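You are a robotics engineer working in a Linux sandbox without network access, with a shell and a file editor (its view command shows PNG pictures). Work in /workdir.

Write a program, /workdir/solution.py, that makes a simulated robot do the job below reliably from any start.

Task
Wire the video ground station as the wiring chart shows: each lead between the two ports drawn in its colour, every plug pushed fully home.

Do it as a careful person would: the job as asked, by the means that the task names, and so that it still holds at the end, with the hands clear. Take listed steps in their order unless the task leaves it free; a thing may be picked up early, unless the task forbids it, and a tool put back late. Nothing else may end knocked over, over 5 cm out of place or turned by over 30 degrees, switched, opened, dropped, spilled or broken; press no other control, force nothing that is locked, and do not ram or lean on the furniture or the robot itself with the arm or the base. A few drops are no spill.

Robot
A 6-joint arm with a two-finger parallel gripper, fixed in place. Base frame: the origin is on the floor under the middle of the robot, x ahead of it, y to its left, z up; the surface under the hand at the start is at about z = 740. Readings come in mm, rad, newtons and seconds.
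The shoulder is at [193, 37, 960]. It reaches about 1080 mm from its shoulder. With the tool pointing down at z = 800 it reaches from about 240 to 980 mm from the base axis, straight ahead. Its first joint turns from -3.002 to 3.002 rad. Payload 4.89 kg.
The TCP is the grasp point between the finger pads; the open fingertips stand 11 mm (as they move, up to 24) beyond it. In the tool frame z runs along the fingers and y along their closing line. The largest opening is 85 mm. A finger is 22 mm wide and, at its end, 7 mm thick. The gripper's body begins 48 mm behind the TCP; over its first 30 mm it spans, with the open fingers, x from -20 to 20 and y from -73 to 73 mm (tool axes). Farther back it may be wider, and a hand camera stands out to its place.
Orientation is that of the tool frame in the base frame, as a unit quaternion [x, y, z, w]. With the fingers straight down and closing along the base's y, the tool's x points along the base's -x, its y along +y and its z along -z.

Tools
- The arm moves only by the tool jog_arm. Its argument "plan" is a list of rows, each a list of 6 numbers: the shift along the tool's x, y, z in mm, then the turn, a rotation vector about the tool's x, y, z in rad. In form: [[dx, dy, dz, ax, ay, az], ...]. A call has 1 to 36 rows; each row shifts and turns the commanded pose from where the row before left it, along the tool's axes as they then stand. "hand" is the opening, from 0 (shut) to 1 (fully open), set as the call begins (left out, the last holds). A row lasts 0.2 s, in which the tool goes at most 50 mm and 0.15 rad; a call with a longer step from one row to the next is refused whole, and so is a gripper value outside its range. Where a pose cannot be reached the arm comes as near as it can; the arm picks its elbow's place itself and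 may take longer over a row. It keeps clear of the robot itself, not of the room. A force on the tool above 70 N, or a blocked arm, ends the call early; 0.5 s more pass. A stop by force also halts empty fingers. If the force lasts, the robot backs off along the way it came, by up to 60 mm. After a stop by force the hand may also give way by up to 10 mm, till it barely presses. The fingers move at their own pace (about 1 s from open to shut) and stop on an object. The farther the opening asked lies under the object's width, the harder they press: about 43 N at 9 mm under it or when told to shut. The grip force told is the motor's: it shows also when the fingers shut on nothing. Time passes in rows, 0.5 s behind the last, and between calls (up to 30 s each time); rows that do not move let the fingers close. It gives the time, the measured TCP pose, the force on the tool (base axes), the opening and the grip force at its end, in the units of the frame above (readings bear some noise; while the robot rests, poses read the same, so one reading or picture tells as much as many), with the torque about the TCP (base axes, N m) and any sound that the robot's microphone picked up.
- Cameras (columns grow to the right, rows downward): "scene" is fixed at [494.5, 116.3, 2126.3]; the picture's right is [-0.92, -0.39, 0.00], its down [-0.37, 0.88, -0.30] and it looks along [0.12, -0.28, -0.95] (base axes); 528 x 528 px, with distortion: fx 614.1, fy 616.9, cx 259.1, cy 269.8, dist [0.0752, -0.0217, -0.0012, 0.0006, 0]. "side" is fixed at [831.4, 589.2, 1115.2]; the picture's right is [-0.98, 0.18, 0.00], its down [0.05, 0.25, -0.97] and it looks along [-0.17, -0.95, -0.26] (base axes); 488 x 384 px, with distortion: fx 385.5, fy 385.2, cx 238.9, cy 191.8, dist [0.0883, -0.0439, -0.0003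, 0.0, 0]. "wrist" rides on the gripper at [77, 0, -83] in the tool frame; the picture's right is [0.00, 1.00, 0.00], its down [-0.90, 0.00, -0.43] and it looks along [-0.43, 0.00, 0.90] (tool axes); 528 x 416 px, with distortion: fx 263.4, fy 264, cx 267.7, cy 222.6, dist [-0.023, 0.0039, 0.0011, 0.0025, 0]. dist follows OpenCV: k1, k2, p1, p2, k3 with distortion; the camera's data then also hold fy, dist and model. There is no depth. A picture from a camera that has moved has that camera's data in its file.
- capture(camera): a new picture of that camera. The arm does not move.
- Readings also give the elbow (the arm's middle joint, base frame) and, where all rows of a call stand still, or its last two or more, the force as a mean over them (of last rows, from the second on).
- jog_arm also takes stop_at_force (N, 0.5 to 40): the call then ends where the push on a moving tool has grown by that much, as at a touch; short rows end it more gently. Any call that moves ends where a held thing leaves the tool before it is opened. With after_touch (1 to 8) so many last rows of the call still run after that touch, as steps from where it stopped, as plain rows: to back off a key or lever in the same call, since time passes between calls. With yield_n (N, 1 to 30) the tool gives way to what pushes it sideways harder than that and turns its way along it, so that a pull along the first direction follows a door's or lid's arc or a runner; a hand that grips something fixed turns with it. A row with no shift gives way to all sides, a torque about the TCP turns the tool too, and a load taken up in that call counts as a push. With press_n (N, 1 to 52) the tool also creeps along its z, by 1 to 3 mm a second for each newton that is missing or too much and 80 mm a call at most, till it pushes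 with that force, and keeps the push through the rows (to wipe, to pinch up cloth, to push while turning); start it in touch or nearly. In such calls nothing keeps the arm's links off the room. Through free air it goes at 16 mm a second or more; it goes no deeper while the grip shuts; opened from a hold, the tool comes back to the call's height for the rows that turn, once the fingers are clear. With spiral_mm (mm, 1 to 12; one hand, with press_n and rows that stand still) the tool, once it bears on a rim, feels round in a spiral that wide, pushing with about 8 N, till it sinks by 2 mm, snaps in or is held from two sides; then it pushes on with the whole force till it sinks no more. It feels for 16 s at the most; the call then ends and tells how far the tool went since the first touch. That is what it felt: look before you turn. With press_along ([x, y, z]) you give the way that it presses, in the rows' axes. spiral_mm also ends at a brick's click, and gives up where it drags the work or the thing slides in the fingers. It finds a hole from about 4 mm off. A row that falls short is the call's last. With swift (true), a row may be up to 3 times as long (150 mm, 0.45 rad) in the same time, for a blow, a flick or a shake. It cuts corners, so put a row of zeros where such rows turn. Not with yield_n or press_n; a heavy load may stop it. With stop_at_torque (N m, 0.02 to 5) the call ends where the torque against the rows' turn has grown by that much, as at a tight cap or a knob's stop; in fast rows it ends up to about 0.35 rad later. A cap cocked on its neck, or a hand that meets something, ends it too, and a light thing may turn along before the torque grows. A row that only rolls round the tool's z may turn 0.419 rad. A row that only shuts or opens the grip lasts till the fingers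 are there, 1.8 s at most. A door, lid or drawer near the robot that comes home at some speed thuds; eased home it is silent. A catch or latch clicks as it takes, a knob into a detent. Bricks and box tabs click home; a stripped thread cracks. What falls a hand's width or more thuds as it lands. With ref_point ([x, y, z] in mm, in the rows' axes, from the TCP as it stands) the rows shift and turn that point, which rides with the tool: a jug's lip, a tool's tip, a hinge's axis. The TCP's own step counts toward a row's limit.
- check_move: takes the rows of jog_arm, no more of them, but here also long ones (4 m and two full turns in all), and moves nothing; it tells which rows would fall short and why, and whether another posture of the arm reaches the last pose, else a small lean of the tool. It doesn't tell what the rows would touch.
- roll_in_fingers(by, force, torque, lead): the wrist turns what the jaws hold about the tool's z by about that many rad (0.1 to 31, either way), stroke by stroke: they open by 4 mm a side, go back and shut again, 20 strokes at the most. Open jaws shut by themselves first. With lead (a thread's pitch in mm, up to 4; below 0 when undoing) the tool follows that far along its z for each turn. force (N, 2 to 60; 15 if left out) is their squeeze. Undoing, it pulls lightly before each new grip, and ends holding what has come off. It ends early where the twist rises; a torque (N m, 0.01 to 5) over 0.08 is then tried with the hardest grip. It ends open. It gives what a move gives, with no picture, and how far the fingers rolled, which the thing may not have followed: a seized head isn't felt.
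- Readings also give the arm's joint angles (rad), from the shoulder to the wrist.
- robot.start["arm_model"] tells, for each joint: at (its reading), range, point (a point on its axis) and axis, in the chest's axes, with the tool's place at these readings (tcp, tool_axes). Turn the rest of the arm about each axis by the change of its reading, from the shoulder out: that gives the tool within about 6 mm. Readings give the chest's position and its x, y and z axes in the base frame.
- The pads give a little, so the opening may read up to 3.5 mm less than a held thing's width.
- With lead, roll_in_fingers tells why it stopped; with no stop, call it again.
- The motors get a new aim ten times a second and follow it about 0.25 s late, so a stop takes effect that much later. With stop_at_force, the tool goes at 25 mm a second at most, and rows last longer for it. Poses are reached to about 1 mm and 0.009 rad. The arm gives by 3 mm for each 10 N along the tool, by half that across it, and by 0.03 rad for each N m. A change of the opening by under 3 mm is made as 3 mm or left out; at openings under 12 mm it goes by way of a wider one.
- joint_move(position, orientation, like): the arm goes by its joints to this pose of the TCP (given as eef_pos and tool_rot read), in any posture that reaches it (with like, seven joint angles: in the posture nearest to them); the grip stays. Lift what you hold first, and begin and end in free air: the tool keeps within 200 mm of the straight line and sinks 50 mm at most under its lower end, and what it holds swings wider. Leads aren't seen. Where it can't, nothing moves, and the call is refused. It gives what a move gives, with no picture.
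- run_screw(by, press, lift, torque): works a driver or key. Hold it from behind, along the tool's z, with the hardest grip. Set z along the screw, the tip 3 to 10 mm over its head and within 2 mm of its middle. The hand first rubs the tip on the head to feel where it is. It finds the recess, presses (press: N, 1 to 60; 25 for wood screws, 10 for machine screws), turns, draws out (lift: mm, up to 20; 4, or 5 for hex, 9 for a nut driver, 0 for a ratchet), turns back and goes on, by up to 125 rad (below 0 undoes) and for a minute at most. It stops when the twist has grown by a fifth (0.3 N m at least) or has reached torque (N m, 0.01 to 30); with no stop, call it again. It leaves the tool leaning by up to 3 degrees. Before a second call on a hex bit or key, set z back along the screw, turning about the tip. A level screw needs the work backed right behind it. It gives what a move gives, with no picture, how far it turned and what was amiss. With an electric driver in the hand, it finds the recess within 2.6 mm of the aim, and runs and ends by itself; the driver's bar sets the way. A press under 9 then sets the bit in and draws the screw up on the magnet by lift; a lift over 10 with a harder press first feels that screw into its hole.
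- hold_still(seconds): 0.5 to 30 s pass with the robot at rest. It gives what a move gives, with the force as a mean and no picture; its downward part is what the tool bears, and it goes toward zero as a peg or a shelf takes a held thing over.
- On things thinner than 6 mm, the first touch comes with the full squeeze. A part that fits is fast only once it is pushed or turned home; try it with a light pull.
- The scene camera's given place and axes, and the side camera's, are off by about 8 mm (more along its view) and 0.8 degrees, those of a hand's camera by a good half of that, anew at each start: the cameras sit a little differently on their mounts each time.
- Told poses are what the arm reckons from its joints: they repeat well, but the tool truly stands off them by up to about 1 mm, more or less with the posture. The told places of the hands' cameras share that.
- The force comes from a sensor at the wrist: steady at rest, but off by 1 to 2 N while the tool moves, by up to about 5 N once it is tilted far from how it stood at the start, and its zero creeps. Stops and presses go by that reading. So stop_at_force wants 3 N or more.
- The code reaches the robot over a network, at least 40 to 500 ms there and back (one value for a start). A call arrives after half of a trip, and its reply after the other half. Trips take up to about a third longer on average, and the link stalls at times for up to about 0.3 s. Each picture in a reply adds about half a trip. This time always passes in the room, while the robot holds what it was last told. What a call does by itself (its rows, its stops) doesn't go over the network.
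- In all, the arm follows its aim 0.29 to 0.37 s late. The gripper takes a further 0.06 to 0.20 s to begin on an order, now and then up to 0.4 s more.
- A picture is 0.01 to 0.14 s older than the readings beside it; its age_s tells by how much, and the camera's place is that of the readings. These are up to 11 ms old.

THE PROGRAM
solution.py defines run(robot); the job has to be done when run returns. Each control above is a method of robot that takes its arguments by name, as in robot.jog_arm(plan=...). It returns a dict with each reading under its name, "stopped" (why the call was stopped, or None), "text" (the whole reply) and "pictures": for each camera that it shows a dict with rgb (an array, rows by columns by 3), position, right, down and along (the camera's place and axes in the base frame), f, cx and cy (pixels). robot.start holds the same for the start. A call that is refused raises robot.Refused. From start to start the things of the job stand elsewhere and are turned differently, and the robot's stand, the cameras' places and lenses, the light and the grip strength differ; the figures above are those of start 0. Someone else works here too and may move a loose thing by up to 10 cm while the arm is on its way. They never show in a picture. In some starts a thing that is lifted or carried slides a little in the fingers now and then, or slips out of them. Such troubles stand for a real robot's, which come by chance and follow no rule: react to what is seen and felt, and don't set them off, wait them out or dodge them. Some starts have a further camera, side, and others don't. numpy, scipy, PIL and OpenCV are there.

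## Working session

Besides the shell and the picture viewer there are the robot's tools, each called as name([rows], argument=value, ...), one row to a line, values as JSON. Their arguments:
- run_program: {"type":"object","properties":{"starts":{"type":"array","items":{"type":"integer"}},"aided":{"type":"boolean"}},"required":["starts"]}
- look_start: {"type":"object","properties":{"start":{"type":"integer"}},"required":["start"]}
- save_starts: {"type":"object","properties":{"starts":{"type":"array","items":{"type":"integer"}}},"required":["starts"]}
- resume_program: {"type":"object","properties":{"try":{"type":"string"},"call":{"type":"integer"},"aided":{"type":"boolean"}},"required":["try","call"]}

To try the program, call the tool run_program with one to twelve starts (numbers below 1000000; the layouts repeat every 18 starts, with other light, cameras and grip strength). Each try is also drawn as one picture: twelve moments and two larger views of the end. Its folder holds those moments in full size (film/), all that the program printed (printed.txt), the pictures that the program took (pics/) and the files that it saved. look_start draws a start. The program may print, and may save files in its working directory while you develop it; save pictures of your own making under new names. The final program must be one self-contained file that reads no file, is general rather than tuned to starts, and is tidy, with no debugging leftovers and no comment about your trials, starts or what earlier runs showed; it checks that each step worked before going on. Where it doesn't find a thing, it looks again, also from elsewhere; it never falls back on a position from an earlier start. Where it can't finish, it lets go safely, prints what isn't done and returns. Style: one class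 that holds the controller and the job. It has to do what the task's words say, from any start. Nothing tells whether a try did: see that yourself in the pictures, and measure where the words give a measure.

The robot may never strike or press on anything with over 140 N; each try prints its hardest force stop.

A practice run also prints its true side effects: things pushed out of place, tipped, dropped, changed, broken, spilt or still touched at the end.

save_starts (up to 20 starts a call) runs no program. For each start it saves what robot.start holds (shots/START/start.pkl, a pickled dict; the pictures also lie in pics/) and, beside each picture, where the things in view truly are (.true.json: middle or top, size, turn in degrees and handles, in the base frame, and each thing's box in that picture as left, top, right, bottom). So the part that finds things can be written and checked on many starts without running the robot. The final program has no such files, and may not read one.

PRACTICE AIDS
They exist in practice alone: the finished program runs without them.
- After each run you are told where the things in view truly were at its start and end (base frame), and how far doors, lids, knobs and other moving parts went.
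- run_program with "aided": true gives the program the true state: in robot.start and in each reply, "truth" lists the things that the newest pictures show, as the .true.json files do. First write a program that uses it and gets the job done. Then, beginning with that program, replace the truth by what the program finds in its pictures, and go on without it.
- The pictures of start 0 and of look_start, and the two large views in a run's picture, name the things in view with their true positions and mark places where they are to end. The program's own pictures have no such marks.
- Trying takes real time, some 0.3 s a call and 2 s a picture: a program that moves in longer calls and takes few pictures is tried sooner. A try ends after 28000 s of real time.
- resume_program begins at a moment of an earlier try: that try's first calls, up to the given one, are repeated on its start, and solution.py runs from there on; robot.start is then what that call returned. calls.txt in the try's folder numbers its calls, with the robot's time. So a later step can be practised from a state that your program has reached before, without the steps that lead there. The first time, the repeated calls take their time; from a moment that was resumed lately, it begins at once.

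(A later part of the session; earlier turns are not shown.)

```bash
cd /workdir && cat src/b_station.py
```

```text
    # ------------------------------------------------------------------ the station

    def set_station(self, origin, along):
        self.origin, self.along = origin, along / np.linalg.norm(along)
        self.inward = np.cross(UP, self.along)
        self.heading = np.arctan2(self.inward[1], self.inward[0])

    def spot_station(self, view):
        """Rough places of the station: an orange hub with a blue receiver beside it, nearest first."""
        cell = 5.0
        span = np.arange(-1300, 1300, cell)
        points = self.grid((self.table + DEVICE_HEIGHT) * UP, np.eye(3)[0], np.eye(3)[1], span, span)
        image = cv2.GaussianBlur(self.sample(view, points), (0, 0), 1.0) + 2

        def blobs(mask, least, most):
            mask = cv2.morphologyEx(mask.astype(np.uint8), cv2.MORPH_OPEN, np.ones((7, 7)))
            count, labels = cv2.connectedComponents(mask)
            return [points[labels == k].mean(0) for k in range(1, count)
                    if least < (labels == k).sum() * cell ** 2 < most]

        red, green, blue = np.moveaxis(image, -1, 0)
        found = []
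        for hub in blobs((red > 1.55 * green) & (green > 1.25 * blue) & (red > 3 * blue), 6000, 24000):
            around = np.linalg.norm(points - hub, axis=-1) < 200
            blueness = np.log(blue / red)
            navy = around & (blueness > max(np.median(blueness[around]) + 0.35, -0.1)) & (blue > 0.95 * green)
            for receiver in blobs(navy, 2500, 16000):
                gap = np.linalg.norm(receiver - hub)
                along = (receiver - hub) / gap
                if 115 < gap < 180 and np.cross(UP, along) @ hub > 0:
                    found.append((hub - PORT_ALONG[2] * along - 35 * np.cross(UP, along), along))
        return sorted(found, key=lambda guess: np.linalg.norm(guess[0] + PORT_ALONG[5] * guess[1]))

    def ring_likeness(self, view, points, cell):
        """How much each point of a grid on the devices' faces looks like the middle of a port's ring."""
        span = np.arange(-12, 12.1, cell)
        radius = np.hypot(*np.meshgrid(span, span))
        ring = cv2.GaussianBlur(((radius < RING_RADIUS) & (radius > 2.8)).astype(np.float32), (0, 0), 0.7 / cell)
        image = np.sqrt(self.sample(view, points, view["rgb"].min(2)))
        border = len(span) // 2
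        return np.pad(cv2.matchTemplate(image, ring, cv2.TM_CCOEFF_NORMED), border)

    def match_row(self, view):
        """Fit the row of ports to the rings that a view shows; False if they aren't there."""
        points = self.grid(self.place(0, 0, PORT_HEIGHT), self.along, UP, np.arange(-120, 670.0), np.arange(-70, 70.0))
        likeness = self.ring_likeness(view, points, 1.0)
        peaks = (likeness > 0.55) & (likeness == cv2.dilate(likeness, np.ones((13, 13))))
        rings = self.meet(view, points[peaks], (self.table + PORT_HEIGHT) * UP, UP)
        weights, best, matches = likeness[peaks] ** 2, 0, []
        for (a, first), (b, second) in itertools.permutations(enumerate(rings), 2):
            gap = np.linalg.norm(second - first)
            along = (second - first) / gap
            if gap < 150 or along @ self.along < 0.95:
                continue
            for i, j in np.argwhere(np.abs(PORT_ALONG - PORT_ALONG[:, None] - gap) < 0.04 * gap):
                row = first + np.outer(PORT_ALONG - PORT_ALONG[i], along) * gap / (PORT_ALONG[j] - PORT_ALONG[i])
                misses = np.linalg.norm(row[:, None] - rings, axis=-1)
                fits = [(k, m.argmin()) for k, m in enumerate(misses) if m.min() < 5]
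                score = sum(weights[m] for _, m in fits)
                if score > best:
                    best, matches = score, fits
        if len(matches) < 6:
            return False
        ports, seen = np.transpose(matches)
        along = np.polyfit(PORT_ALONG[ports], rings[seen], 1)[0]
        along /= np.linalg.norm(along)
        self.set_station(rings[seen].mean(0) - PORT_ALONG[ports].mean() * along, along)
        self.ports = self.origin + np.outer(PORT_ALONG, self.along)
        return True

    def find_station(self):
        view = self.view_of(self.robot.start["pictures"]["scene"])
        for swing in (0.5, -1.0, 0.5, 0.0):
            for origin, along in self.spot_station(view):
                self.set_station(origin, along)
                for out, height, tilt in ((200, 220, 0.5), (260, 250, 0.6)):
                    wide = self.look_from(270, out, height, tilt=tilt, opening=FULL_OPENING)
                    if self.match_row(wide):
                        return wide
            position = Rotation.from_rotvec(swing * UP).apply(self.aim[0])
            position = np.r_[position[:2] * 480 / np.linalg.norm(position[:2]), self.table + 330]
            self.move((position, self.hand_axes(np.arctan2(position[1], position[0]))))
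            view = self.capture("scene")
        raise RuntimeError("the ground station was not found")

    def find_ring(self, view, near, reach):
        """The middle of the port's ring that a view shows near a point of the faces, or None."""
        span = np.arange(-reach - 12, reach + 12.1, 0.5)
        points = self.grid(near, self.along, UP, span, span)
        likeness = self.ring_likeness(view, points, 0.5)
        if likeness.max() < 0.72:
            return None
        middle = points[np.unravel_index(likeness.argmax(), likeness.shape)]
        angles = np.linspace(0, 2 * np.pi, 36, endpoint=False)
        spokes = np.outer(np.cos(angles), self.along) + np.outer(np.sin(angles), UP)
        radii = np.linspace(5.5, 11.5, 25)
        for _ in range(2):
            profiles = self.sample(view, middle + spokes[:, None] * radii[:, None], view["rgb"].min(2))
            inside, outside = profiles[:, :5].mean(1), profiles[:, -5:].mean(1)
            shares = (profiles - outside[:, None]) / np.maximum(inside - outside, 1)[:, None]
            edges = radii[0] + 0.25 * (np.clip(shares, -0.2, 1.2).sum(1) - 0.5)
            fit = least_squares(lambda c: edges - c[0] * np.cos(angles) - c[1] * np.sin(angles) - c[2],
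                                [0, 0, RING_RADIUS], loss="cauchy", f_scale=0.2)
            middle = middle + fit.x[0] * self.along + fit.x[1] * UP
        return middle if (np.abs(fit.fun) < 0.6).mean() > 0.8 else None

    def fit_ports(self, views):
        """Solve for the ports and the hand camera's mounting error; gives how often each port was seen."""
        for reach in (14, 6, 3):
            seen = []
            for view in views:
                true = self.remounted(view, self.mount_error)
                rings = {k: self.find_ring(true, port, reach) for k, port in enumerate(self.ports)}
                rings = {k: self.project(true, ring) for k, ring in rings.items() if ring is not None}
                if rings:
                    seen.append((view, list(rings), np.array(list(rings.values()))))

            def misfit(x):
                ports, wobble = x[6:36].reshape(10, 3), x[36:].reshape(-1, 3)
                parts = [x[:3] / 4, x[3:6] / 0.008, wobble.ravel() / 0.25, (ports - self.ports).ravel() / 10,
                         (ports[:, 2] - ports[:, 2].mean()) / 0.3,
                         [(ports[:, 2].mean() - self.table - PORT_HEIGHT) / 0.5]]
                for (view, indices, pixels), shift in zip(seen, wobble):
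                    true = self.remounted(view, x[:6])
                    parts.append((self.project(true, ports[indices] + shift) - pixels).ravel() / 0.15)
                return np.concatenate(parts)

            start = np.r_[self.mount_error, self.ports.ravel(), np.zeros(3 * len(seen))]
            fit = least_squares(misfit, start, loss="soft_l1", x_scale="jac", max_nfev=25)
            self.mount_error, self.ports = fit.x[:6], fit.x[6:36].reshape(10, 3)
            along = np.polyfit(PORT_ALONG, self.ports * [1, 1, 0], 1)[0]
            self.set_station(self.ports.mean(0) - PORT_ALONG.mean() * along, along)
        self.fit = fit #DEV
        return np.bincount([k for _, indices, _ in seen for k in indices], minlength=10)

    def overview(self, along):
        return self.look_from(along, 50, 255, tilt=-0.15)

    def feel_table(self):
        """Learn the table's colour, and its height from a touch with the fingertips at a bare spot."""
        view, axes = self.overview(300), self.hand_axes(self.heading)
        grey = np.median(self.sample(view, self.grid(self.place(110, 60, 0), self.along, -self.inward, np.arange(0, 360, 4), np.arange(0, 160, 4))), axis=(0, 1))
        self.grey = grey / grey.mean()
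        for along in (300, 220, 380):
            spot = self.bare_spot(self.map_table([view]), self.place(along, 90, 0)) + self.finger_reach(13) * UP
            self.move((spot + 70 * UP, axes), (spot + 12 * UP, axes), hand=13 / FULL_OPENING, rest=2)
            touched = not self.move((spot - 12 * UP, axes), step=1, stop_at_force=5)
            surprise = self.pose()[0][2] - spot[2]
            print('table %.2f' % (self.table + surprise), self.reading['force']) #DEV
            self.move((spot + 110 * UP, axes))
            self.table += surprise
            if touched and abs(surprise) < 2:
                return
            view = self.overview(300)
        raise RuntimeError("the table's height could not be felt")

    def survey(self):
        """Find every port to a fraction of a millimetre."""
        views = [self.find_station()]
        self.feel_table()
        for pose in ((70, 100, 110, 0, 0.5), (250, 55, 125, 0.9, 0), (270, 70, 100, 0, 0.3), (290, 55, 125, -0.9, 0),
                     (480, 100, 110, 0, 0.5)):
            views.append(self.look_from(*pose, FULL_OPENING))
        sightings = self.fit_ports(views)
        print('sightings', sightings, 'mount', self.mount_error.round(3).tolist(), 'cost %.1f heading %.2f' % (self.fit.cost, np.degrees(self.heading)), self.ports[0].round(1)) #DEV
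        for out, height in ((90, 100), (140, 130)):
            if sightings.min() < 2:
                views += [self.look_from(along, out, height, 0, 0.2, FULL_OPENING) for along in PORT_ALONG[sightings < 2]]
                sightings = self.fit_ports(views)
        if sightings.min() < 2:
            raise RuntimeError(f"the port {PORT_NAMES[sightings.argmin()]} was not found")
```

```bash
cd /workdir && cat src/c_plugs.py
```

```text
    # ------------------------------------------------------------------ seeing plugs and cords

    def tints(self, image, cell):
        """From 0 to 1 for each pixel, which spans `cell` mm: how much it has each lead's colour, and how black it is."""
        image = cv2.GaussianBlur(image.astype(np.float32), (0, 0), 0.7 / cell) / self.grey
        red, green, blue = np.moveaxis(image, -1, 0)
        light = image.mean(2)
        chroma = ((red - green) + 1j * ((red + green) / 2 - blue)) / (light + 8)
        ground = cv2.morphologyEx(light, cv2.MORPH_CLOSE, np.ones((int(8 / cell) * 2 + 1,) * 2))
        ground = cv2.medianBlur(np.clip(ground, 0, 255).astype(np.uint8), int(20 / cell) * 2 + 1) + 3.5
        plain = np.clip((0.45 - np.abs(chroma)) / 0.2, 0, 1)
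        tints = {"white": plain * np.clip(((light + 3) / ground - 1.05) / 0.1, 0, 1),
                 "black": plain * np.clip((0.87 - (light + 3) / ground) / 0.3, 0, 1)}
        for colour, (hue, saturation) in ((c, tone) for c, tone in COLOURS.items() if tone):
            off = np.angle(chroma * np.exp(-1j * hue)) * saturation
            tints[colour] = np.exp(-(off / 0.5) ** 4) * np.clip((np.abs(chroma) / saturation - 0.27) / 0.3, 0, 1)
        return {name: tint.astype(np.float32) for name, tint in tints.items()}

    def map_table(self, views, cell=1.5):
        """The tints on the table, each place from the nearest view that shows it past the fingers and seated plugs."""
        points = self.grid(self.place(0, 0, AXIS_HEIGHT), self.along, -self.inward,
                           np.arange(*TABLE_ALONG, cell), np.arange(0, TABLE_OUT, cell))
        nearest = np.full(points.shape[:2], np.inf)
        tints = {name: np.zeros(points.shape[:2], np.float32) for name in (*COLOURS, "black")}
        for view in views:
            position, axes = view["tool"]
            visible = np.ones(view["rgb"].shape[:2], np.uint8)
            visible[int(self.project(view, position + axes @ [13, 0, self.finger_reach(view["opening"]) + 1])[1]):] = 0
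            for port in self.seated:
                box = np.array(list(itertools.product((-8, 8), (-BODY_LENGTH - 2, 0), (-7, 7))))
                box = self.project(view, self.ports[port] + box @ [self.along, self.inward, UP])
                cv2.fillConvexPoly(visible, cv2.convexHull(box.round().astype(np.int32)), 0)
            shown = self.sample(view, points, visible) > 0.99
            filled = distance_transform_edt(~shown, return_distances=False, return_indices=True)
            distance = np.where(shown, np.linalg.norm(points - view["position"], axis=-1), np.inf)
            for name, tint in self.tints(self.sample(view, points)[tuple(filled)], cell).items():
                tints[name] = np.where(distance < nearest, tint, tints[name])
            nearest = np.minimum(nearest, distance)
        return TableMap(points, cell, tints, {colour: points[tints[colour] > 0.55] for colour in COLOURS})

    def spot_plugs(self, table, colour):
        """Loose plugs of one colour, the clearest first: a bar of that colour with a black relief and a cord behind."""
        left, top, width, height = cv2.boundingRect((cv2.blur(table.tints[colour], (5, 5)) > 0.5).astype(np.uint8))
        window = np.s_[max(top - 30, 0):top + height + 30, max(left - 30, 0):left + width + 30]
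        across, down = np.meshgrid(*[np.arange(-22, 23) * table.cell] * 2)
        angles, scores = np.arange(0, 2 * np.pi, np.pi / 18), []
        for angle in angles:
            ahead, aside = across * np.cos(angle) + down * np.sin(angle), down * np.cos(angle) - across * np.sin(angle)

            def patch(start, end, inner, outer):
                inside = (ahead >= start) & (ahead <= end) & (np.abs(aside) >= inner) & (np.abs(aside) <= outer)
                return inside / inside.sum()

            def share(name, kernel):
                return cv2.filter2D(table.tints[name][window], -1, kernel, borderType=cv2.BORDER_CONSTANT)

            body = share(colour, patch(-13, 13, 0, 5) - patch(-13, 13, 9, 12.5) - 0.3 * patch(16, 31, 0, 4))
            tail = share("black", patch(-23, -16, 0, 2)) + np.minimum(share(colour, patch(-31, -26, 0, 2.5)), 0.6)
            scores.append(body * (0.35 + 0.4 * tail))
        points, best, turn, plugs = table.points[window], np.max(scores, 0), np.argmax(scores, 0), []
        while best.max() > 0.25 and len(plugs) < 2:
            at = np.unravel_index(best.argmax(), best.shape)
            direction = np.cos(angles[turn[at]]) * self.along - np.sin(angles[turn[at]]) * self.inward
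            plugs.append(Plug(colour, points[at] + BODY_LENGTH / 2 * direction, direction, best[at]))
            offsets = points - points[at]
            best[(np.abs(offsets @ direction) < 30) & (np.abs(offsets @ np.cross(UP, direction)) < 11)] = 0
        return plugs

    def trace_cord(self, table, plug):
        """Points of a plug's cord from the relief on, 6 mm apart, each with the cord's direction towards the plug."""
        tint = cv2.GaussianBlur(table.tints[plug.colour], (0, 0), 0.8)
        at, way, cord = plug.front - (BODY_LENGTH + RELIEF_LENGTH) * plug.direction, self.bearing(-plug.direction), []
        for _ in range(14):
            turns = np.linspace(-0.6, 0.6, 25)
            ahead = at + np.array([self.level(way + turn) for turn in turns])[:, None] * np.arange(3, 11, 2)[:, None]
            along, out, _ = self.station_coordinates(ahead)
            cells = np.stack([along - TABLE_ALONG[0], out], -1).astype(np.float32) / table.cell
            shares = cv2.remap(tint, cells, None, cv2.INTER_LINEAR).mean(1)
            if shares.max() < 0.15:
                break
            way += turns[(shares + 0.1 * np.cos(turns)).argmax()]
            at = at + 6 * self.level(way)
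            cord.append((np.r_[at[:2], self.table + 2], -self.level(way)))
        return cord

    def plug_masks(self, view, pixels, front, direction):
        """How much of each pixel a plug's pin, body, relief and cord cover."""
        side = np.cross(UP, direction) / np.hypot(*direction[:2])
        angles = np.arange(6) * np.pi / 3
        hexagon = np.outer(np.cos(angles), side) + np.outer(np.sin(angles), np.cross(direction, side))
        rear, end = -BODY_LENGTH, -BODY_LENGTH - RELIEF_LENGTH
        parts = [(0, 9, 2.5, 2.5), (rear, 0, 6.5, 6.5), (end, rear, 2.5, 4.1), (end - 6, end, 1.9, 1.9)]
        foot = (view["position"] - front) @ direction
        masks = np.zeros((len(parts), len(pixels)))
        for k in np.argsort([-max(part[0] - foot, foot - part[1]) for part in parts]):
            start, stop, first, second = parts[k]
            corners = np.r_[front + start * direction + first * hexagon, front + stop * direction + second * hexagon]
            corners = self.project(view, corners)
            outline = corners[cv2.convexHull(corners.astype(np.float32), returnPoints=False)[:, 0]]
            normals = (np.roll(outline, -1, 0) - outline) @ [[0, -1], [1, 0]]
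            normals /= np.linalg.norm(normals, axis=1)[:, None]
            cover = 0.5 - 0.5 * np.tanh((pixels @ normals.T - (outline * normals).sum(1)).max(1))
            masks *= 1 - cover
            masks[k] = cover
        return masks

    def fit_plug(self, views, plug, slack=(10.0, 10.0, 4.0, 0.5, 0.2)):
        """Fit a plug's outline to pictures. Slack: how far it may be off ahead, aside, up, in yaw and in pitch."""
        side = np.cross(UP, plug.direction) / np.hypot(*plug.direction[:2])
        frame = np.column_stack([plug.direction, side, np.cross(plug.direction, side)])

        def posed(x):
            return plug.front + frame @ x[:3], frame @ [1, x[3], x[4]] / np.linalg.norm([1, x[3], x[4]])

        def misfit(x):
            parts = [x / slack]
            for view, pixels, colours in patches:
                masks = self.plug_masks(view, pixels, *posed(x))
                slopes = (pixels - pixels.mean(0)).T / 20
                basis = np.vstack([masks, 1 - masks.sum(0), slopes * masks[1], slopes * (1 - masks.sum(0))]).T
                paint = np.linalg.solve(basis.T @ basis + 1e-3 * np.eye(9), basis.T @ colours)
                parts.append((basis @ paint - colours).ravel())
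            return np.concatenate(parts)

        def slopes_of(x):
            steps = np.diag([0.2, 0.2, 0.2, 0.01, 0.01])
            return np.column_stack([(misfit(x + step) - misfit(x - step)) / (2 * step.max()) for step in steps])

        for view in views:
            if "tints" not in view:
                view["tints"] = self.tints(view["rgb"], 0.8)
        x, tints = np.zeros(5), [view["tints"] for view in views]
        for margin in (7.0, 3.0):
            patches = []
            for view, tint in zip(views, tints):
                front, direction = posed(x)
                box = self.grid(front, direction, side, np.array([-42, 3 + margin]), np.array([-1, 1]) * (6.5 + margin))
                mask = np.zeros(view["rgb"].shape[:2], np.uint8)
                cv2.fillConvexPoly(mask, self.project(view, box).reshape(4, 2)[[0, 1, 3, 2]].round().astype(np.int32), 1)
                foreign = np.max([tint[colour] for colour in COLOURS if colour != plug.colour], 0)
                mask[cv2.dilate(foreign, np.ones((3, 3))) > 0.5] = 0
                if mask.sum() > 150:
                    colours = view["rgb"][mask > 0] + 8.0
                    light = colours.mean(1, keepdims=True)
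                    colours = np.hstack([colours / light, 0.2 * np.log(light)])
                    patches.append((view, np.argwhere(mask)[:, ::-1], colours / (2 * np.linalg.norm(colours.std(0)))))
            if not patches:
                return plug._replace(quality=0.0)
            fit = least_squares(misfit, x, slopes_of, loss="soft_l1", f_scale=0.2, x_scale=[1, 1, 1, 0.05, 0.05],
                                ftol=1e-3, max_nfev=15)
            x = fit.x
        front, direction = posed(x)
        body = self.grid(front, direction, side, np.arange(-25.0, -2), np.arange(-3.0, 4))
        share = min(self.sample(view, body, tint[plug.colour]).mean() for view, tint in zip(views, tints))
        return Plug(plug.colour, front, direction, share)

    def read_chart(self):
        """Which colour the chart draws at each port."""
        cell, hues = 2.0, [colour for colour, tone in COLOURS.items() if tone]
        for along, out, height, tilt in ((272, 130, 260, 1.25), (200, 150, 290, 1.15), (330, 200, 300, 1.3)):
            view = self.look_from(along, out, height, tilt=tilt, opening=FULL_OPENING)
            wall = self.grid(self.place(0, -280, 0), self.along, UP, np.arange(-250, 800, cell), np.arange(140, 400, cell))
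            tints = self.tints(self.sample(view, wall), cell)
            bars = np.array([cv2.blur(tints[colour], (3, 9)) for colour in hues])
            bars -= np.maximum(np.roll(bars, 7, -1), np.roll(bars, -7, -1))
            best, shown = 0, None
            for scale in np.arange(0.6, 0.95, 0.005):
                steps = np.round(PORT_ALONG * scale / cell).astype(int)
                rows = bars[:, ::2, np.arange(wall.shape[1] - steps[-1])[:, None] + steps]
                scores = np.sort(rows, -1)[..., -2:].sum((0, -1))
                if scores.max() > best:
                    best, shown = scores.max(), rows[(slice(None), *np.unravel_index(scores.argmax(), scores.shape))]
            chart = [hues[column.argmax()] if column.max() > 0.35 else "white" for column in shown.T]
            if all(chart.count(colour) == 2 for colour in COLOURS):
                return chart
        raise RuntimeError("the wiring chart could not be read")
```

```bash
cd /workdir && cat src/d_hands.py src/harness.py
```

```text
    # ------------------------------------------------------------------ choosing what to take next, and where

    @staticmethod
    def room(point, direction, things, own=False):
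        """The free space round fingers that come down astride a point; below 0 they come down on something."""
        offsets = (things - point) * [1, 1, 0]
        ahead, aside = np.abs(offsets @ direction), np.abs(offsets @ np.cross(UP, direction))
        gaps = np.maximum(ahead - 12, aside - GRASP_OPENING / 2 - 7.5)[(aside > 10) | (not own)]
        return np.sort(np.r_[gaps, [99.0] * 4])[3]

    def room_on(self, table, colour, point, direction):
        return min(self.room(point, direction, things, other == colour) for other, things in table.leads.items())

    def bare_spot(self, table, near):
        """A bare place on the table near a point, with room for a plug and the fingers."""
        spots = self.grid(self.place(0, 0, 0), self.along, -self.inward,
                          np.arange(TABLE_ALONG[0] + 70, TABLE_ALONG[1] - 70, 8), np.arange(80, TABLE_OUT - 75, 8)).reshape(-1, 3)
        leads = cKDTree(np.vstack([*table.leads.values(), np.zeros(3)]))
        free = np.min([leads.query(spots + ahead * self.inward, 4)[0][:, -1] for ahead in (-20, 0, 20)], 0)
        spots = spots[np.argsort(np.linalg.norm(spots - near, axis=1) + 12 * np.maximum(40 - free, 0))]
        return next((spot for spot in spots[:80] if self.can_reach(spot + 90 * UP, self.hand_axes(self.heading))), spots[0])

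    def hold_pose(self, point, direction):
        """A pose with the fingertips astride a point of a lead, leaning if it is far away; None if there is none."""
        upright = self.hand_axes(self.bearing(direction))
        sideways = np.cross(point, UP) / np.hypot(*point[:2])
        tips = np.array([[x, y, self.finger_reach(GRASP_OPENING)] for x in (-11, 11) for y in (-17, 17)])
        for lean in (0.0, 0.06, 0.12, 0.18):
            axes = Rotation.from_rotvec(lean * sideways).as_matrix() @ upright
            position = point - GRASP_DEPTH * axes[:, 2]
            lowest = (position + tips @ axes.T)[:, 2].min()
            position = position - max(self.table + 0.5 - lowest, 0) * axes[:, 2]
            if self.is_clear(position, axes) and self.can_reach(position + (HOVER + 10) * UP, axes):
                return position, axes
        return None

    def port_pose(self, port, held):
        """The hand's pose in which the held plug is home in a port, rolled if it is far away; None if there is none."""
        for roll in (0.0, 0.06, -0.06, 0.12, -0.12, 0.18, -0.18, 0.26, -0.26):
            axes = self.hand_axes(self.heading, np.arcsin(held.direction[2]), roll)
            position = self.ports[port] - axes @ held.front
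            if self.is_clear(position - self.inward, axes) and self.can_reach(position + 6 * self.inward, axes):
                return position, axes
        return None

    def ports_of(self, colour):
        return [port for port, drawn in enumerate(self.chart) if drawn == colour]

    def loose_plugs(self, table):
        """The loose plugs on the table, by the port that each is to go to."""
        loose = {}
        for colour in COLOURS:
            ports = [port for port in self.ports_of(colour) if port not in self.seated]
            plugs = self.spot_plugs(table, colour)[:len(ports)] if ports else []
            if len(plugs) == 1:
                ports.sort(key=lambda port: np.linalg.norm(self.ports[port] - plugs[0].front))
            plugs.sort(key=lambda plug: (plug.front - BODY_LENGTH * plug.direction) @ self.along)
            loose.update(zip(ports, plugs))
        return loose

    @staticmethod
    def likely_cord(first, second):
        """About where a lead lies between two plugs, from the first plug's front to the second's."""
        share = np.linspace(0, 1, 150)[:, None]
        ends = [plug.front - (BODY_LENGTH + RELIEF_LENGTH) * plug.direction for plug in (first, second)]
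        for bow in np.arange(10, 260, 10):
            cord = ((1 - share) ** 3 * ends[0] + 3 * share * (1 - share) ** 2 * (ends[0] - bow * first.direction)
                    + 3 * share ** 2 * (1 - share) * (ends[1] - bow * second.direction) + share ** 3 * ends[1])
            if np.linalg.norm(np.diff(cord, axis=0), axis=1).sum() > CORD_LENGTH:
                break
        return np.vstack([np.linspace(first.front, ends[0], 20), cord, np.linspace(ends[1], second.front, 20)])

    def next_port(self, table, loose):
        """The port to begin with, in the order that leaves the fewest cords lying over plugs still to be taken."""
        @functools.lru_cache(None)
        def hindrance(port, colour, done):
            plug = loose[port]
            point, own = plug.front - GRASP_SETBACK * plug.direction, colour == plug.colour
            if not done:
                unfit = own and (plug.quality < 0.6 or self.hold_pose(point, plug.direction) is None)
                return np.clip((6 - self.room(point, plug.direction, table.leads[colour], own)) / 10, 0, 1) + 0.5 * unfit
            ends = [Plug(colour, self.ports[k], self.inward, 1) if k in done | self.seated else loose.get(k)
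                    for k in sorted(self.ports_of(colour), key=lambda k: k != port)]
            if None in ends:
                return 0.0
            cord = self.likely_cord(*ends)[65 if own else 0:]
            return np.clip((22 - self.room(point, plug.direction, cord)) / 28, 0, 1)

        @functools.lru_cache(None)
        def best(done):
            return min(((sum(hindrance(port, colour, done & ports) for colour, ports in leads.items())
                         + 1e-4 * np.linalg.norm(loose[port].front - self.ports[port]) + 0.2 * self.setbacks[port] ** 2
                         + 0.92 * best(done | {port})[0], port) for port in loose if port not in done), default=(0, None))

        leads = {colour: frozenset(self.ports_of(colour)) for colour in COLOURS}
        print('  plan cost %.2f' % best(frozenset())[0], {k: (*np.round(self.station_coordinates(p.front)[:2]).astype(int).tolist(), round(np.degrees(self.bearing(p.direction) - self.heading)), round(float(p.quality), 2)) for k, p in loose.items() if p.quality < 0.7}) #DEV
        return best(frozenset())[1]

    # ------------------------------------------------------------------ handling plugs

    def look_closely(self, plug):
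        """Look at a plug from near by and to one side; gives the view, its map and the plug, or None if it is gone."""
        side = np.cross(UP, plug.direction)
        side *= np.sign(side @ (0.3 * self.along - self.inward))
        along, out, _ = self.station_coordinates(plug.front - 25 * plug.direction + 70 * side)
        view = self.look_from(along, out - 35, 130)
        table = self.map_table([view])
        near = [other for other in self.spot_plugs(table, plug.colour) if np.linalg.norm(other.front - plug.front) < 32]
        return view, table, min(near, key=lambda other: np.linalg.norm(other.front - plug.front), default=None)

    def hover(self, position, axes):
        self.travel(position + HOVER * UP, axes, GRASP_OPENING)

    def grip(self, position, axes):
        """Go down to a pose until the fingertips touch, and shut them; False if they were held up high above it."""
        if self.move((position + 14 * UP, axes), step=15, stop_at_force=8):
            self.straighten(position, UP)
            self.move((self.aim[0] - 15.5 * UP, axes), step=1.5, stop_at_force=5)
        short = self.pose()[0][2] - position[2]
        print('  down: short %.1f' % short, self.reading['force'], (self.pose()[0] - position).round(1)) #DEV
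        if short > 6:
            return False
        if short > 2:
            self.move((self.pose()[0] + 0.8 * UP, axes))
        self.jog(np.zeros((4, 6)), hand=0.0)
        return True

    def let_go(self):
        """Open the fingers a little and lift the hand straight up."""
        self.jog(np.zeros((3, 6)), hand=GRASP_OPENING / FULL_OPENING)
        position, axes = self.aim
        self.move((position + 25 * UP, axes), step=12, stop_at_force=10)
        self.move((np.r_[position[:2], max(self.table + 125, self.aim[0][2])], axes))

    def carry(self, *poses):
        """Move what the fingers hold; False if its cord caught or it was lost."""
        return self.move(*poses, step=20, stop_at_force=6.5)

    def lift(self, height):
        """Raise what the fingers hold and draw it back from the devices."""
        position, axes = self.aim
        lifted = np.r_[position[:2], self.table + height]
        return self.carry((lifted, axes), (lifted - max(85 - self.station_coordinates(lifted)[1], 0) * self.inward, axes))

    def pick(self, view, plug):
        """Grip a plug by its body; gives it in the tool's frame, or None with the hand empty."""
        self.hover(*self.hold_pose(plug.front - GRASP_SETBACK * plug.direction, plug.direction))
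        views = [view, self.capture()]
        seen = self.fit_plug(views, plug)
        heights = seen.front[2] - np.array([0, BODY_LENGTH]) * seen.direction[2] - self.table - AXIS_HEIGHT
        print('  seen', np.round(self.station_coordinates(seen.front), 1), 'yaw %.0f' % np.degrees(self.bearing(seen.direction) - self.heading), 'heights', heights.round(1), 'q %.2f' % seen.quality) #DEV
        if seen.quality < 0.4 or np.linalg.norm((seen.front - plug.front)[:2]) > 6:
            return None
        if heights.max() < 1.5:
            flat = Plug(plug.colour, np.r_[seen.front[:2], self.table + AXIS_HEIGHT], self.level(self.bearing(seen.direction)), 0)
            seen = self.fit_plug(views, flat, (3, 3, 0.05, 0.1, 0.001))
        pose = self.hold_pose(seen.front - GRASP_SETBACK * seen.direction, seen.direction)
        if pose is None:
            return None
        if not self.grip(*pose) or not 9.5 < self.reading["width"] < 13.9:
            print('  bad width', self.reading["width"]) #DEV
            self.let_go()
            return None
        position, axes = self.pose()
        front, direction = axes.T @ (seen.front - position), axes.T @ seen.direction * [1, 0, 1]
        print('  width %.1f' % self.reading["width"], front.round(1), direction.round(3)) #DEV
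        return Plug(plug.colour, front * [1, 0, 1], direction / np.linalg.norm(direction), seen.quality)

    def check_hold(self, held):
        """The held plug, corrected by where a picture shows the ends of its relief and body, and by how far."""
        view = self.capture()
        position, axes = view["tool"]
        frame = np.column_stack([held.direction, [0, 1, 0], np.cross(held.direction, [0, 1, 0])])
        camera = frame.T @ (axes.T @ (view["position"] - position) - held.front)
        span, shifts, slopes = np.arange(-9, 9.1, 0.25), [], []
        for place, height, sign in ((-BODY_LENGTH - RELIEF_LENGTH, 1.9, -1), (-BODY_LENGTH, 4.2, 1), (0, 5.2, 0)):
            middle = position + axes @ (held.front + frame @ [place, 0, height])
            strip = self.grid(middle, axes @ held.direction, axes[:, 1], span, np.linspace(-0.5, 0.5, 5) * height)
            colours = self.sample(view, strip).mean(0) + 8
            light = colours.mean(1, keepdims=True)
            if sign:
                steps = sign * gaussian_filter1d(colours.max(1), 2.5, order=1)
            else:
                steps = gaussian_filter1d(np.hstack([colours / light, 0.3 * np.log(light)]), 2.5, axis=0, order=1)
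                steps = np.linalg.norm(steps, axis=1) * np.exp(-((span - shifts[1]) / 4) ** 2)
            shifts.append(span[steps.argmax()])
            slant = (place - camera[0]) / (camera[2] - height)
            slopes.append([1, slant, slant * (place + BODY_LENGTH / 2)])
        spread, slopes = np.diag([0.5, 0.6, 0.025]) ** 2, np.array(slopes)
        ahead, up, pitch = spread @ slopes.T @ np.linalg.solve(slopes @ spread @ slopes.T + 0.16 * np.eye(3), shifts)
        print('  held: edges', shifts, 'fix %.1f %.1f %.3f' % (ahead, up, pitch), 'w', self.reading['width']) #DEV
        return held._replace(front=held.front + frame @ [ahead, 0, up + pitch * BODY_LENGTH / 2],
                             direction=frame @ [np.cos(pitch), 0, np.sin(pitch)]), np.abs(shifts).max()

    def push_home(self, home, axes, pin):
        """Push the held plug into the port that it stands before; True if it snapped in all the way."""
        def gap():
            return (home - self.pose()[0]) @ self.inward

        def push(force):
            if self.move((self.aim[0] + (gap() + 0.3 * force + 3) * self.inward, axes), step=1, stop_at_force=force):
                self.aim = self.pose()[0], axes
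            print('  push %d: gap %.1f' % (force, gap()), self.reading.get("heard"), ((self.pose()[0] - home) @ np.array([self.along, UP]).T).round(1), self.reading['force']) #DEV
            return "snap" in str(self.reading.get("heard"))

        snapped = push(9)
        if gap() > 7.5:
            self.jog(np.zeros((10, 6)), press_n=12, spiral_mm=4, press_along=(axes.T @ self.inward).tolist())
            snapped = "snap" in str(self.reading.get("heard"))
            self.aim = self.pose()
            print('  spiral: gap %.1f' % gap(), self.reading['stopped']) #DEV
            if gap() > 7.0:
                return False
        snapped = push(24) or snapped
        if not snapped and gap() > 0:
            snapped = push(32)
        return snapped and gap() < 2.5

    def insert(self, held, port):
        """Bring the held plug to a port and push it home; False leaves it in the hand, clear of the port."""
        pin, goal = PIN_LENGTH[held.colour], self.port_pose(port, held)
        if not self.lift(75) or goal is None or (held.front - GRASP_SETBACK * held.direction)[2] > GRASP_DEPTH + 2.3:
            return False
        if not self.carry((goal[0] - 60 * self.inward + 18 * UP, goal[1])):
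            return False
        held, slid = self.check_hold(held)
        goal = self.port_pose(port, held)
        if goal is None or slid > 2.5:
            return False
        home, axes = goal
        before = home - (pin + 5) * self.inward
        if self.carry((before - 12 * self.inward, axes), (before, axes)):
            self.straighten(before, self.inward)
            if self.push_home(home, axes, pin):
                return True
        self.move((self.pose()[0] - (pin + 8) * self.inward, axes), step=5, stop_at_force=30)
        return False

    def put_down(self, spot, height, trail=0.0):
        """Lay what the fingers hold at a spot, pointing at the station, with `trail` mm of lead ahead of them."""
        upright = self.hand_axes(self.heading)
        top = max(75, trail + 45)
        if self.lift(top) and self.carry((spot + top * UP + trail / 4 * self.inward, upright)):
            self.carry((spot - trail / 2 * self.inward + (height + 10) * UP, upright))
        position, axes = self.aim
        self.move((np.r_[position[:2], self.table + height], axes), step=3, stop_at_force=5)
        self.let_go()

    def shift(self, table, plug, spot):
        """Move a plug that can't be taken well to a bare spot, by whatever part of its lead is free."""
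        holds = [(plug.front - back * plug.direction, plug.direction, back) for back in (21, 15, 27, 33)]
        holds += [(*place, 50 + 6 * k) for k, place in enumerate(self.trace_cord(table, plug)[1:])]
        costs = [max(2 - self.room_on(table, plug.colour, point, direction), 0) + 0.07 * back + self.dice.uniform(0, 1)
                 for point, direction, back in holds]
        for point, direction, back in (holds[k] for k in np.argsort(costs)):
            pose = self.hold_pose(point, direction)
            if pose:
                print('  shift by hold at', back, 'room %.1f' % self.room_on(table, plug.colour, point, direction), 'to', np.round(self.station_coordinates(spot))) #DEV
                self.hover(*pose)
                if self.grip(*pose) and self.reading["width"] < 13.9:
                    print('  width', self.reading["width"]) #DEV
                    self.put_down(spot, self.pose()[0][2] - self.table, back + 10 if back > 35 else 0)
                else:
                    print('  bad width', self.reading["width"]) #DEV
                    self.let_go()
                return

    def connect(self, table, plug, port):
        """Have one go at a loose plug; True if it is now in its port."""
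        view, close, plug = self.look_closely(plug)
        if plug is None:
            return False
        spot = self.bare_spot(table, self.place(PORT_ALONG[port], 110, 0))
        fitted = self.fit_plug([view], plug, (10, 10, 0.5, 0.5, 0.02))
        clear = fitted.quality > 0.5 and fitted.direction @ plug.direction > 0.95
        plug = fitted if clear else plug
        point = plug.front - GRASP_SETBACK * plug.direction
        print('  close: q %.2f room %.1f' % (fitted.quality, self.room_on(close, plug.colour, point, plug.direction))) #DEV
        if not clear or self.room_on(close, plug.colour, point, plug.direction) < -3 or not self.hold_pose(point, plug.direction):
            self.shift(table, plug, spot)
            return False
        held = self.pick(view, plug)
        if held is None:
            return False
        height = self.pose()[0][2] - self.table
        if not self.insert(held, port):
            self.put_down(spot, height)
            return False
        self.let_go()
        return True

    # ------------------------------------------------------------------ the job

    def gap_at(self, view, port):
        """How far the plug in a port stands off the device's face; infinite if the view shows no plug there."""
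        plug = self.fit_plug([view], Plug(self.chart[port], self.ports[port], self.inward, 0), (6, 1, 0.2, 0.03, 0.01))
        offset = self.ports[port] - plug.front
        self.gaps = getattr(self, 'gaps', []) + ['%d:%.1f/%.1f' % (port, offset @ self.inward, plug.quality)] #DEV
        return offset @ self.inward if plug.quality > 0.4 and abs(offset @ self.along) < 4 else np.inf

    def check_seated(self, views):
        """See that the plugs put in are still home and push back any that stands out; True if the hand touched one."""
        for port in sorted(self.seated):
            gap = self.gap_at(min(views, key=lambda view: np.linalg.norm(view["position"] - self.ports[port])), port)
            for aside in (0, 45, -45):
                if abs(gap) > 1.5:
                    gap = min(gap, self.gap_at(self.look_from(PORT_ALONG[port] + aside, 15, 135), port), key=abs)
            if gap > 1.5:
                print('  UNSEATED', port, gap) #DEV
                self.seated.remove(port)
                if gap < PIN_LENGTH[self.chart[port]]:
                    self.push_back(port, gap)
                return True
        return False

    def push_back(self, port, gap):
        """Grip a plug that sits loosely in its port and push it home."""
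        colour = self.chart[port]
        home, axes = self.port_pose(port, Plug(colour, np.array([-GRASP_SETBACK, 0, GRASP_DEPTH - 2]), -np.eye(3)[0], 1))
        self.hover(home - gap * self.inward, axes)
        if self.grip(home - gap * self.inward + 1.5 * UP, axes) and self.reading["width"] > 9.5:
            self.push_home(home, axes, PIN_LENGTH[colour])
        self.let_go()
        self.seated.add(port)

    def wire(self):
        for _ in range(26):
            views = [self.overview(along) for along in (480, 110)[::1 if self.station_coordinates(self.aim[0])[0] > 295 else -1]]
            if self.check_seated(views):
                continue
            print('  gaps', *getattr(self, 'gaps', [])); self.gaps = [] #DEV
            if len(self.seated) == len(PORT_NAMES):
                return
            table = self.map_table(views)
            loose = self.loose_plugs(table)
            if not loose:
                continue
            port = self.next_port(table, loose)
            p = loose[port]; print(p.colour, 'try', port, '%.0fs' % self.reading['clock'], np.round(self.station_coordinates(p.front)[:2]), round(np.degrees(self.bearing(p.direction) - self.heading)), 'q %.2f' % p.quality) #DEV
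            if self.connect(table, loose[port], port):
                self.seated.add(port)
            else:
                self.setbacks[port] += 1

    def run(self):
        self.survey()
        self.chart = self.read_chart()
        self.wire()
        print('!seated', len(self.seated), '%.0fs' % self.reading['clock']) #DEV


def run(robot):
    GroundStationJob(robot).run()


_run, _print, _lines, _log = run, print, [], []


def print(*words):
    line = ' '.join(str(w) for w in words).replace('np.float64', '')
    _lines.append('%4d %s' % (len(_log), line))
    if line.startswith('!') or line[:1].isupper():
        _print(line)


def run(robot):
    import pickle, time

    class Spy:
        start = robot.start
        Refused = robot.Refused

        def __getattr__(self, name):
            def call(**kw):
                r = getattr(robot, name)(**kw)
                _log.append((name, kw, r))
                if name == 'jog_arm' and (r['stopped'] and ('as much as was asked' not in r['stopped'] or kw.get('stop_at_force') in (8, 10, 6.5)) or r.get('heard') and 'snap' not in str(r['heard'])):
                    print('    STOP', (r['stopped'] or '')[:150], r.get('heard'))
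                return r
            return call
    try:
        _run(Spy())
    finally:
        pickle.dump((robot.start, _log), open('log.pkl', 'wb'))
        open('dbg.txt', 'w').write('\n'.join(_lines) + '\n')
        text = '\n'.join(_lines)
        _print('cpu %.0f' % time.process_time(), *['%s %d' % (w.strip(), text.count(w)) for w in (' try ', 'shift by', 'spiral', 'bad width', 'STOP', 'UNSEATED')])
```

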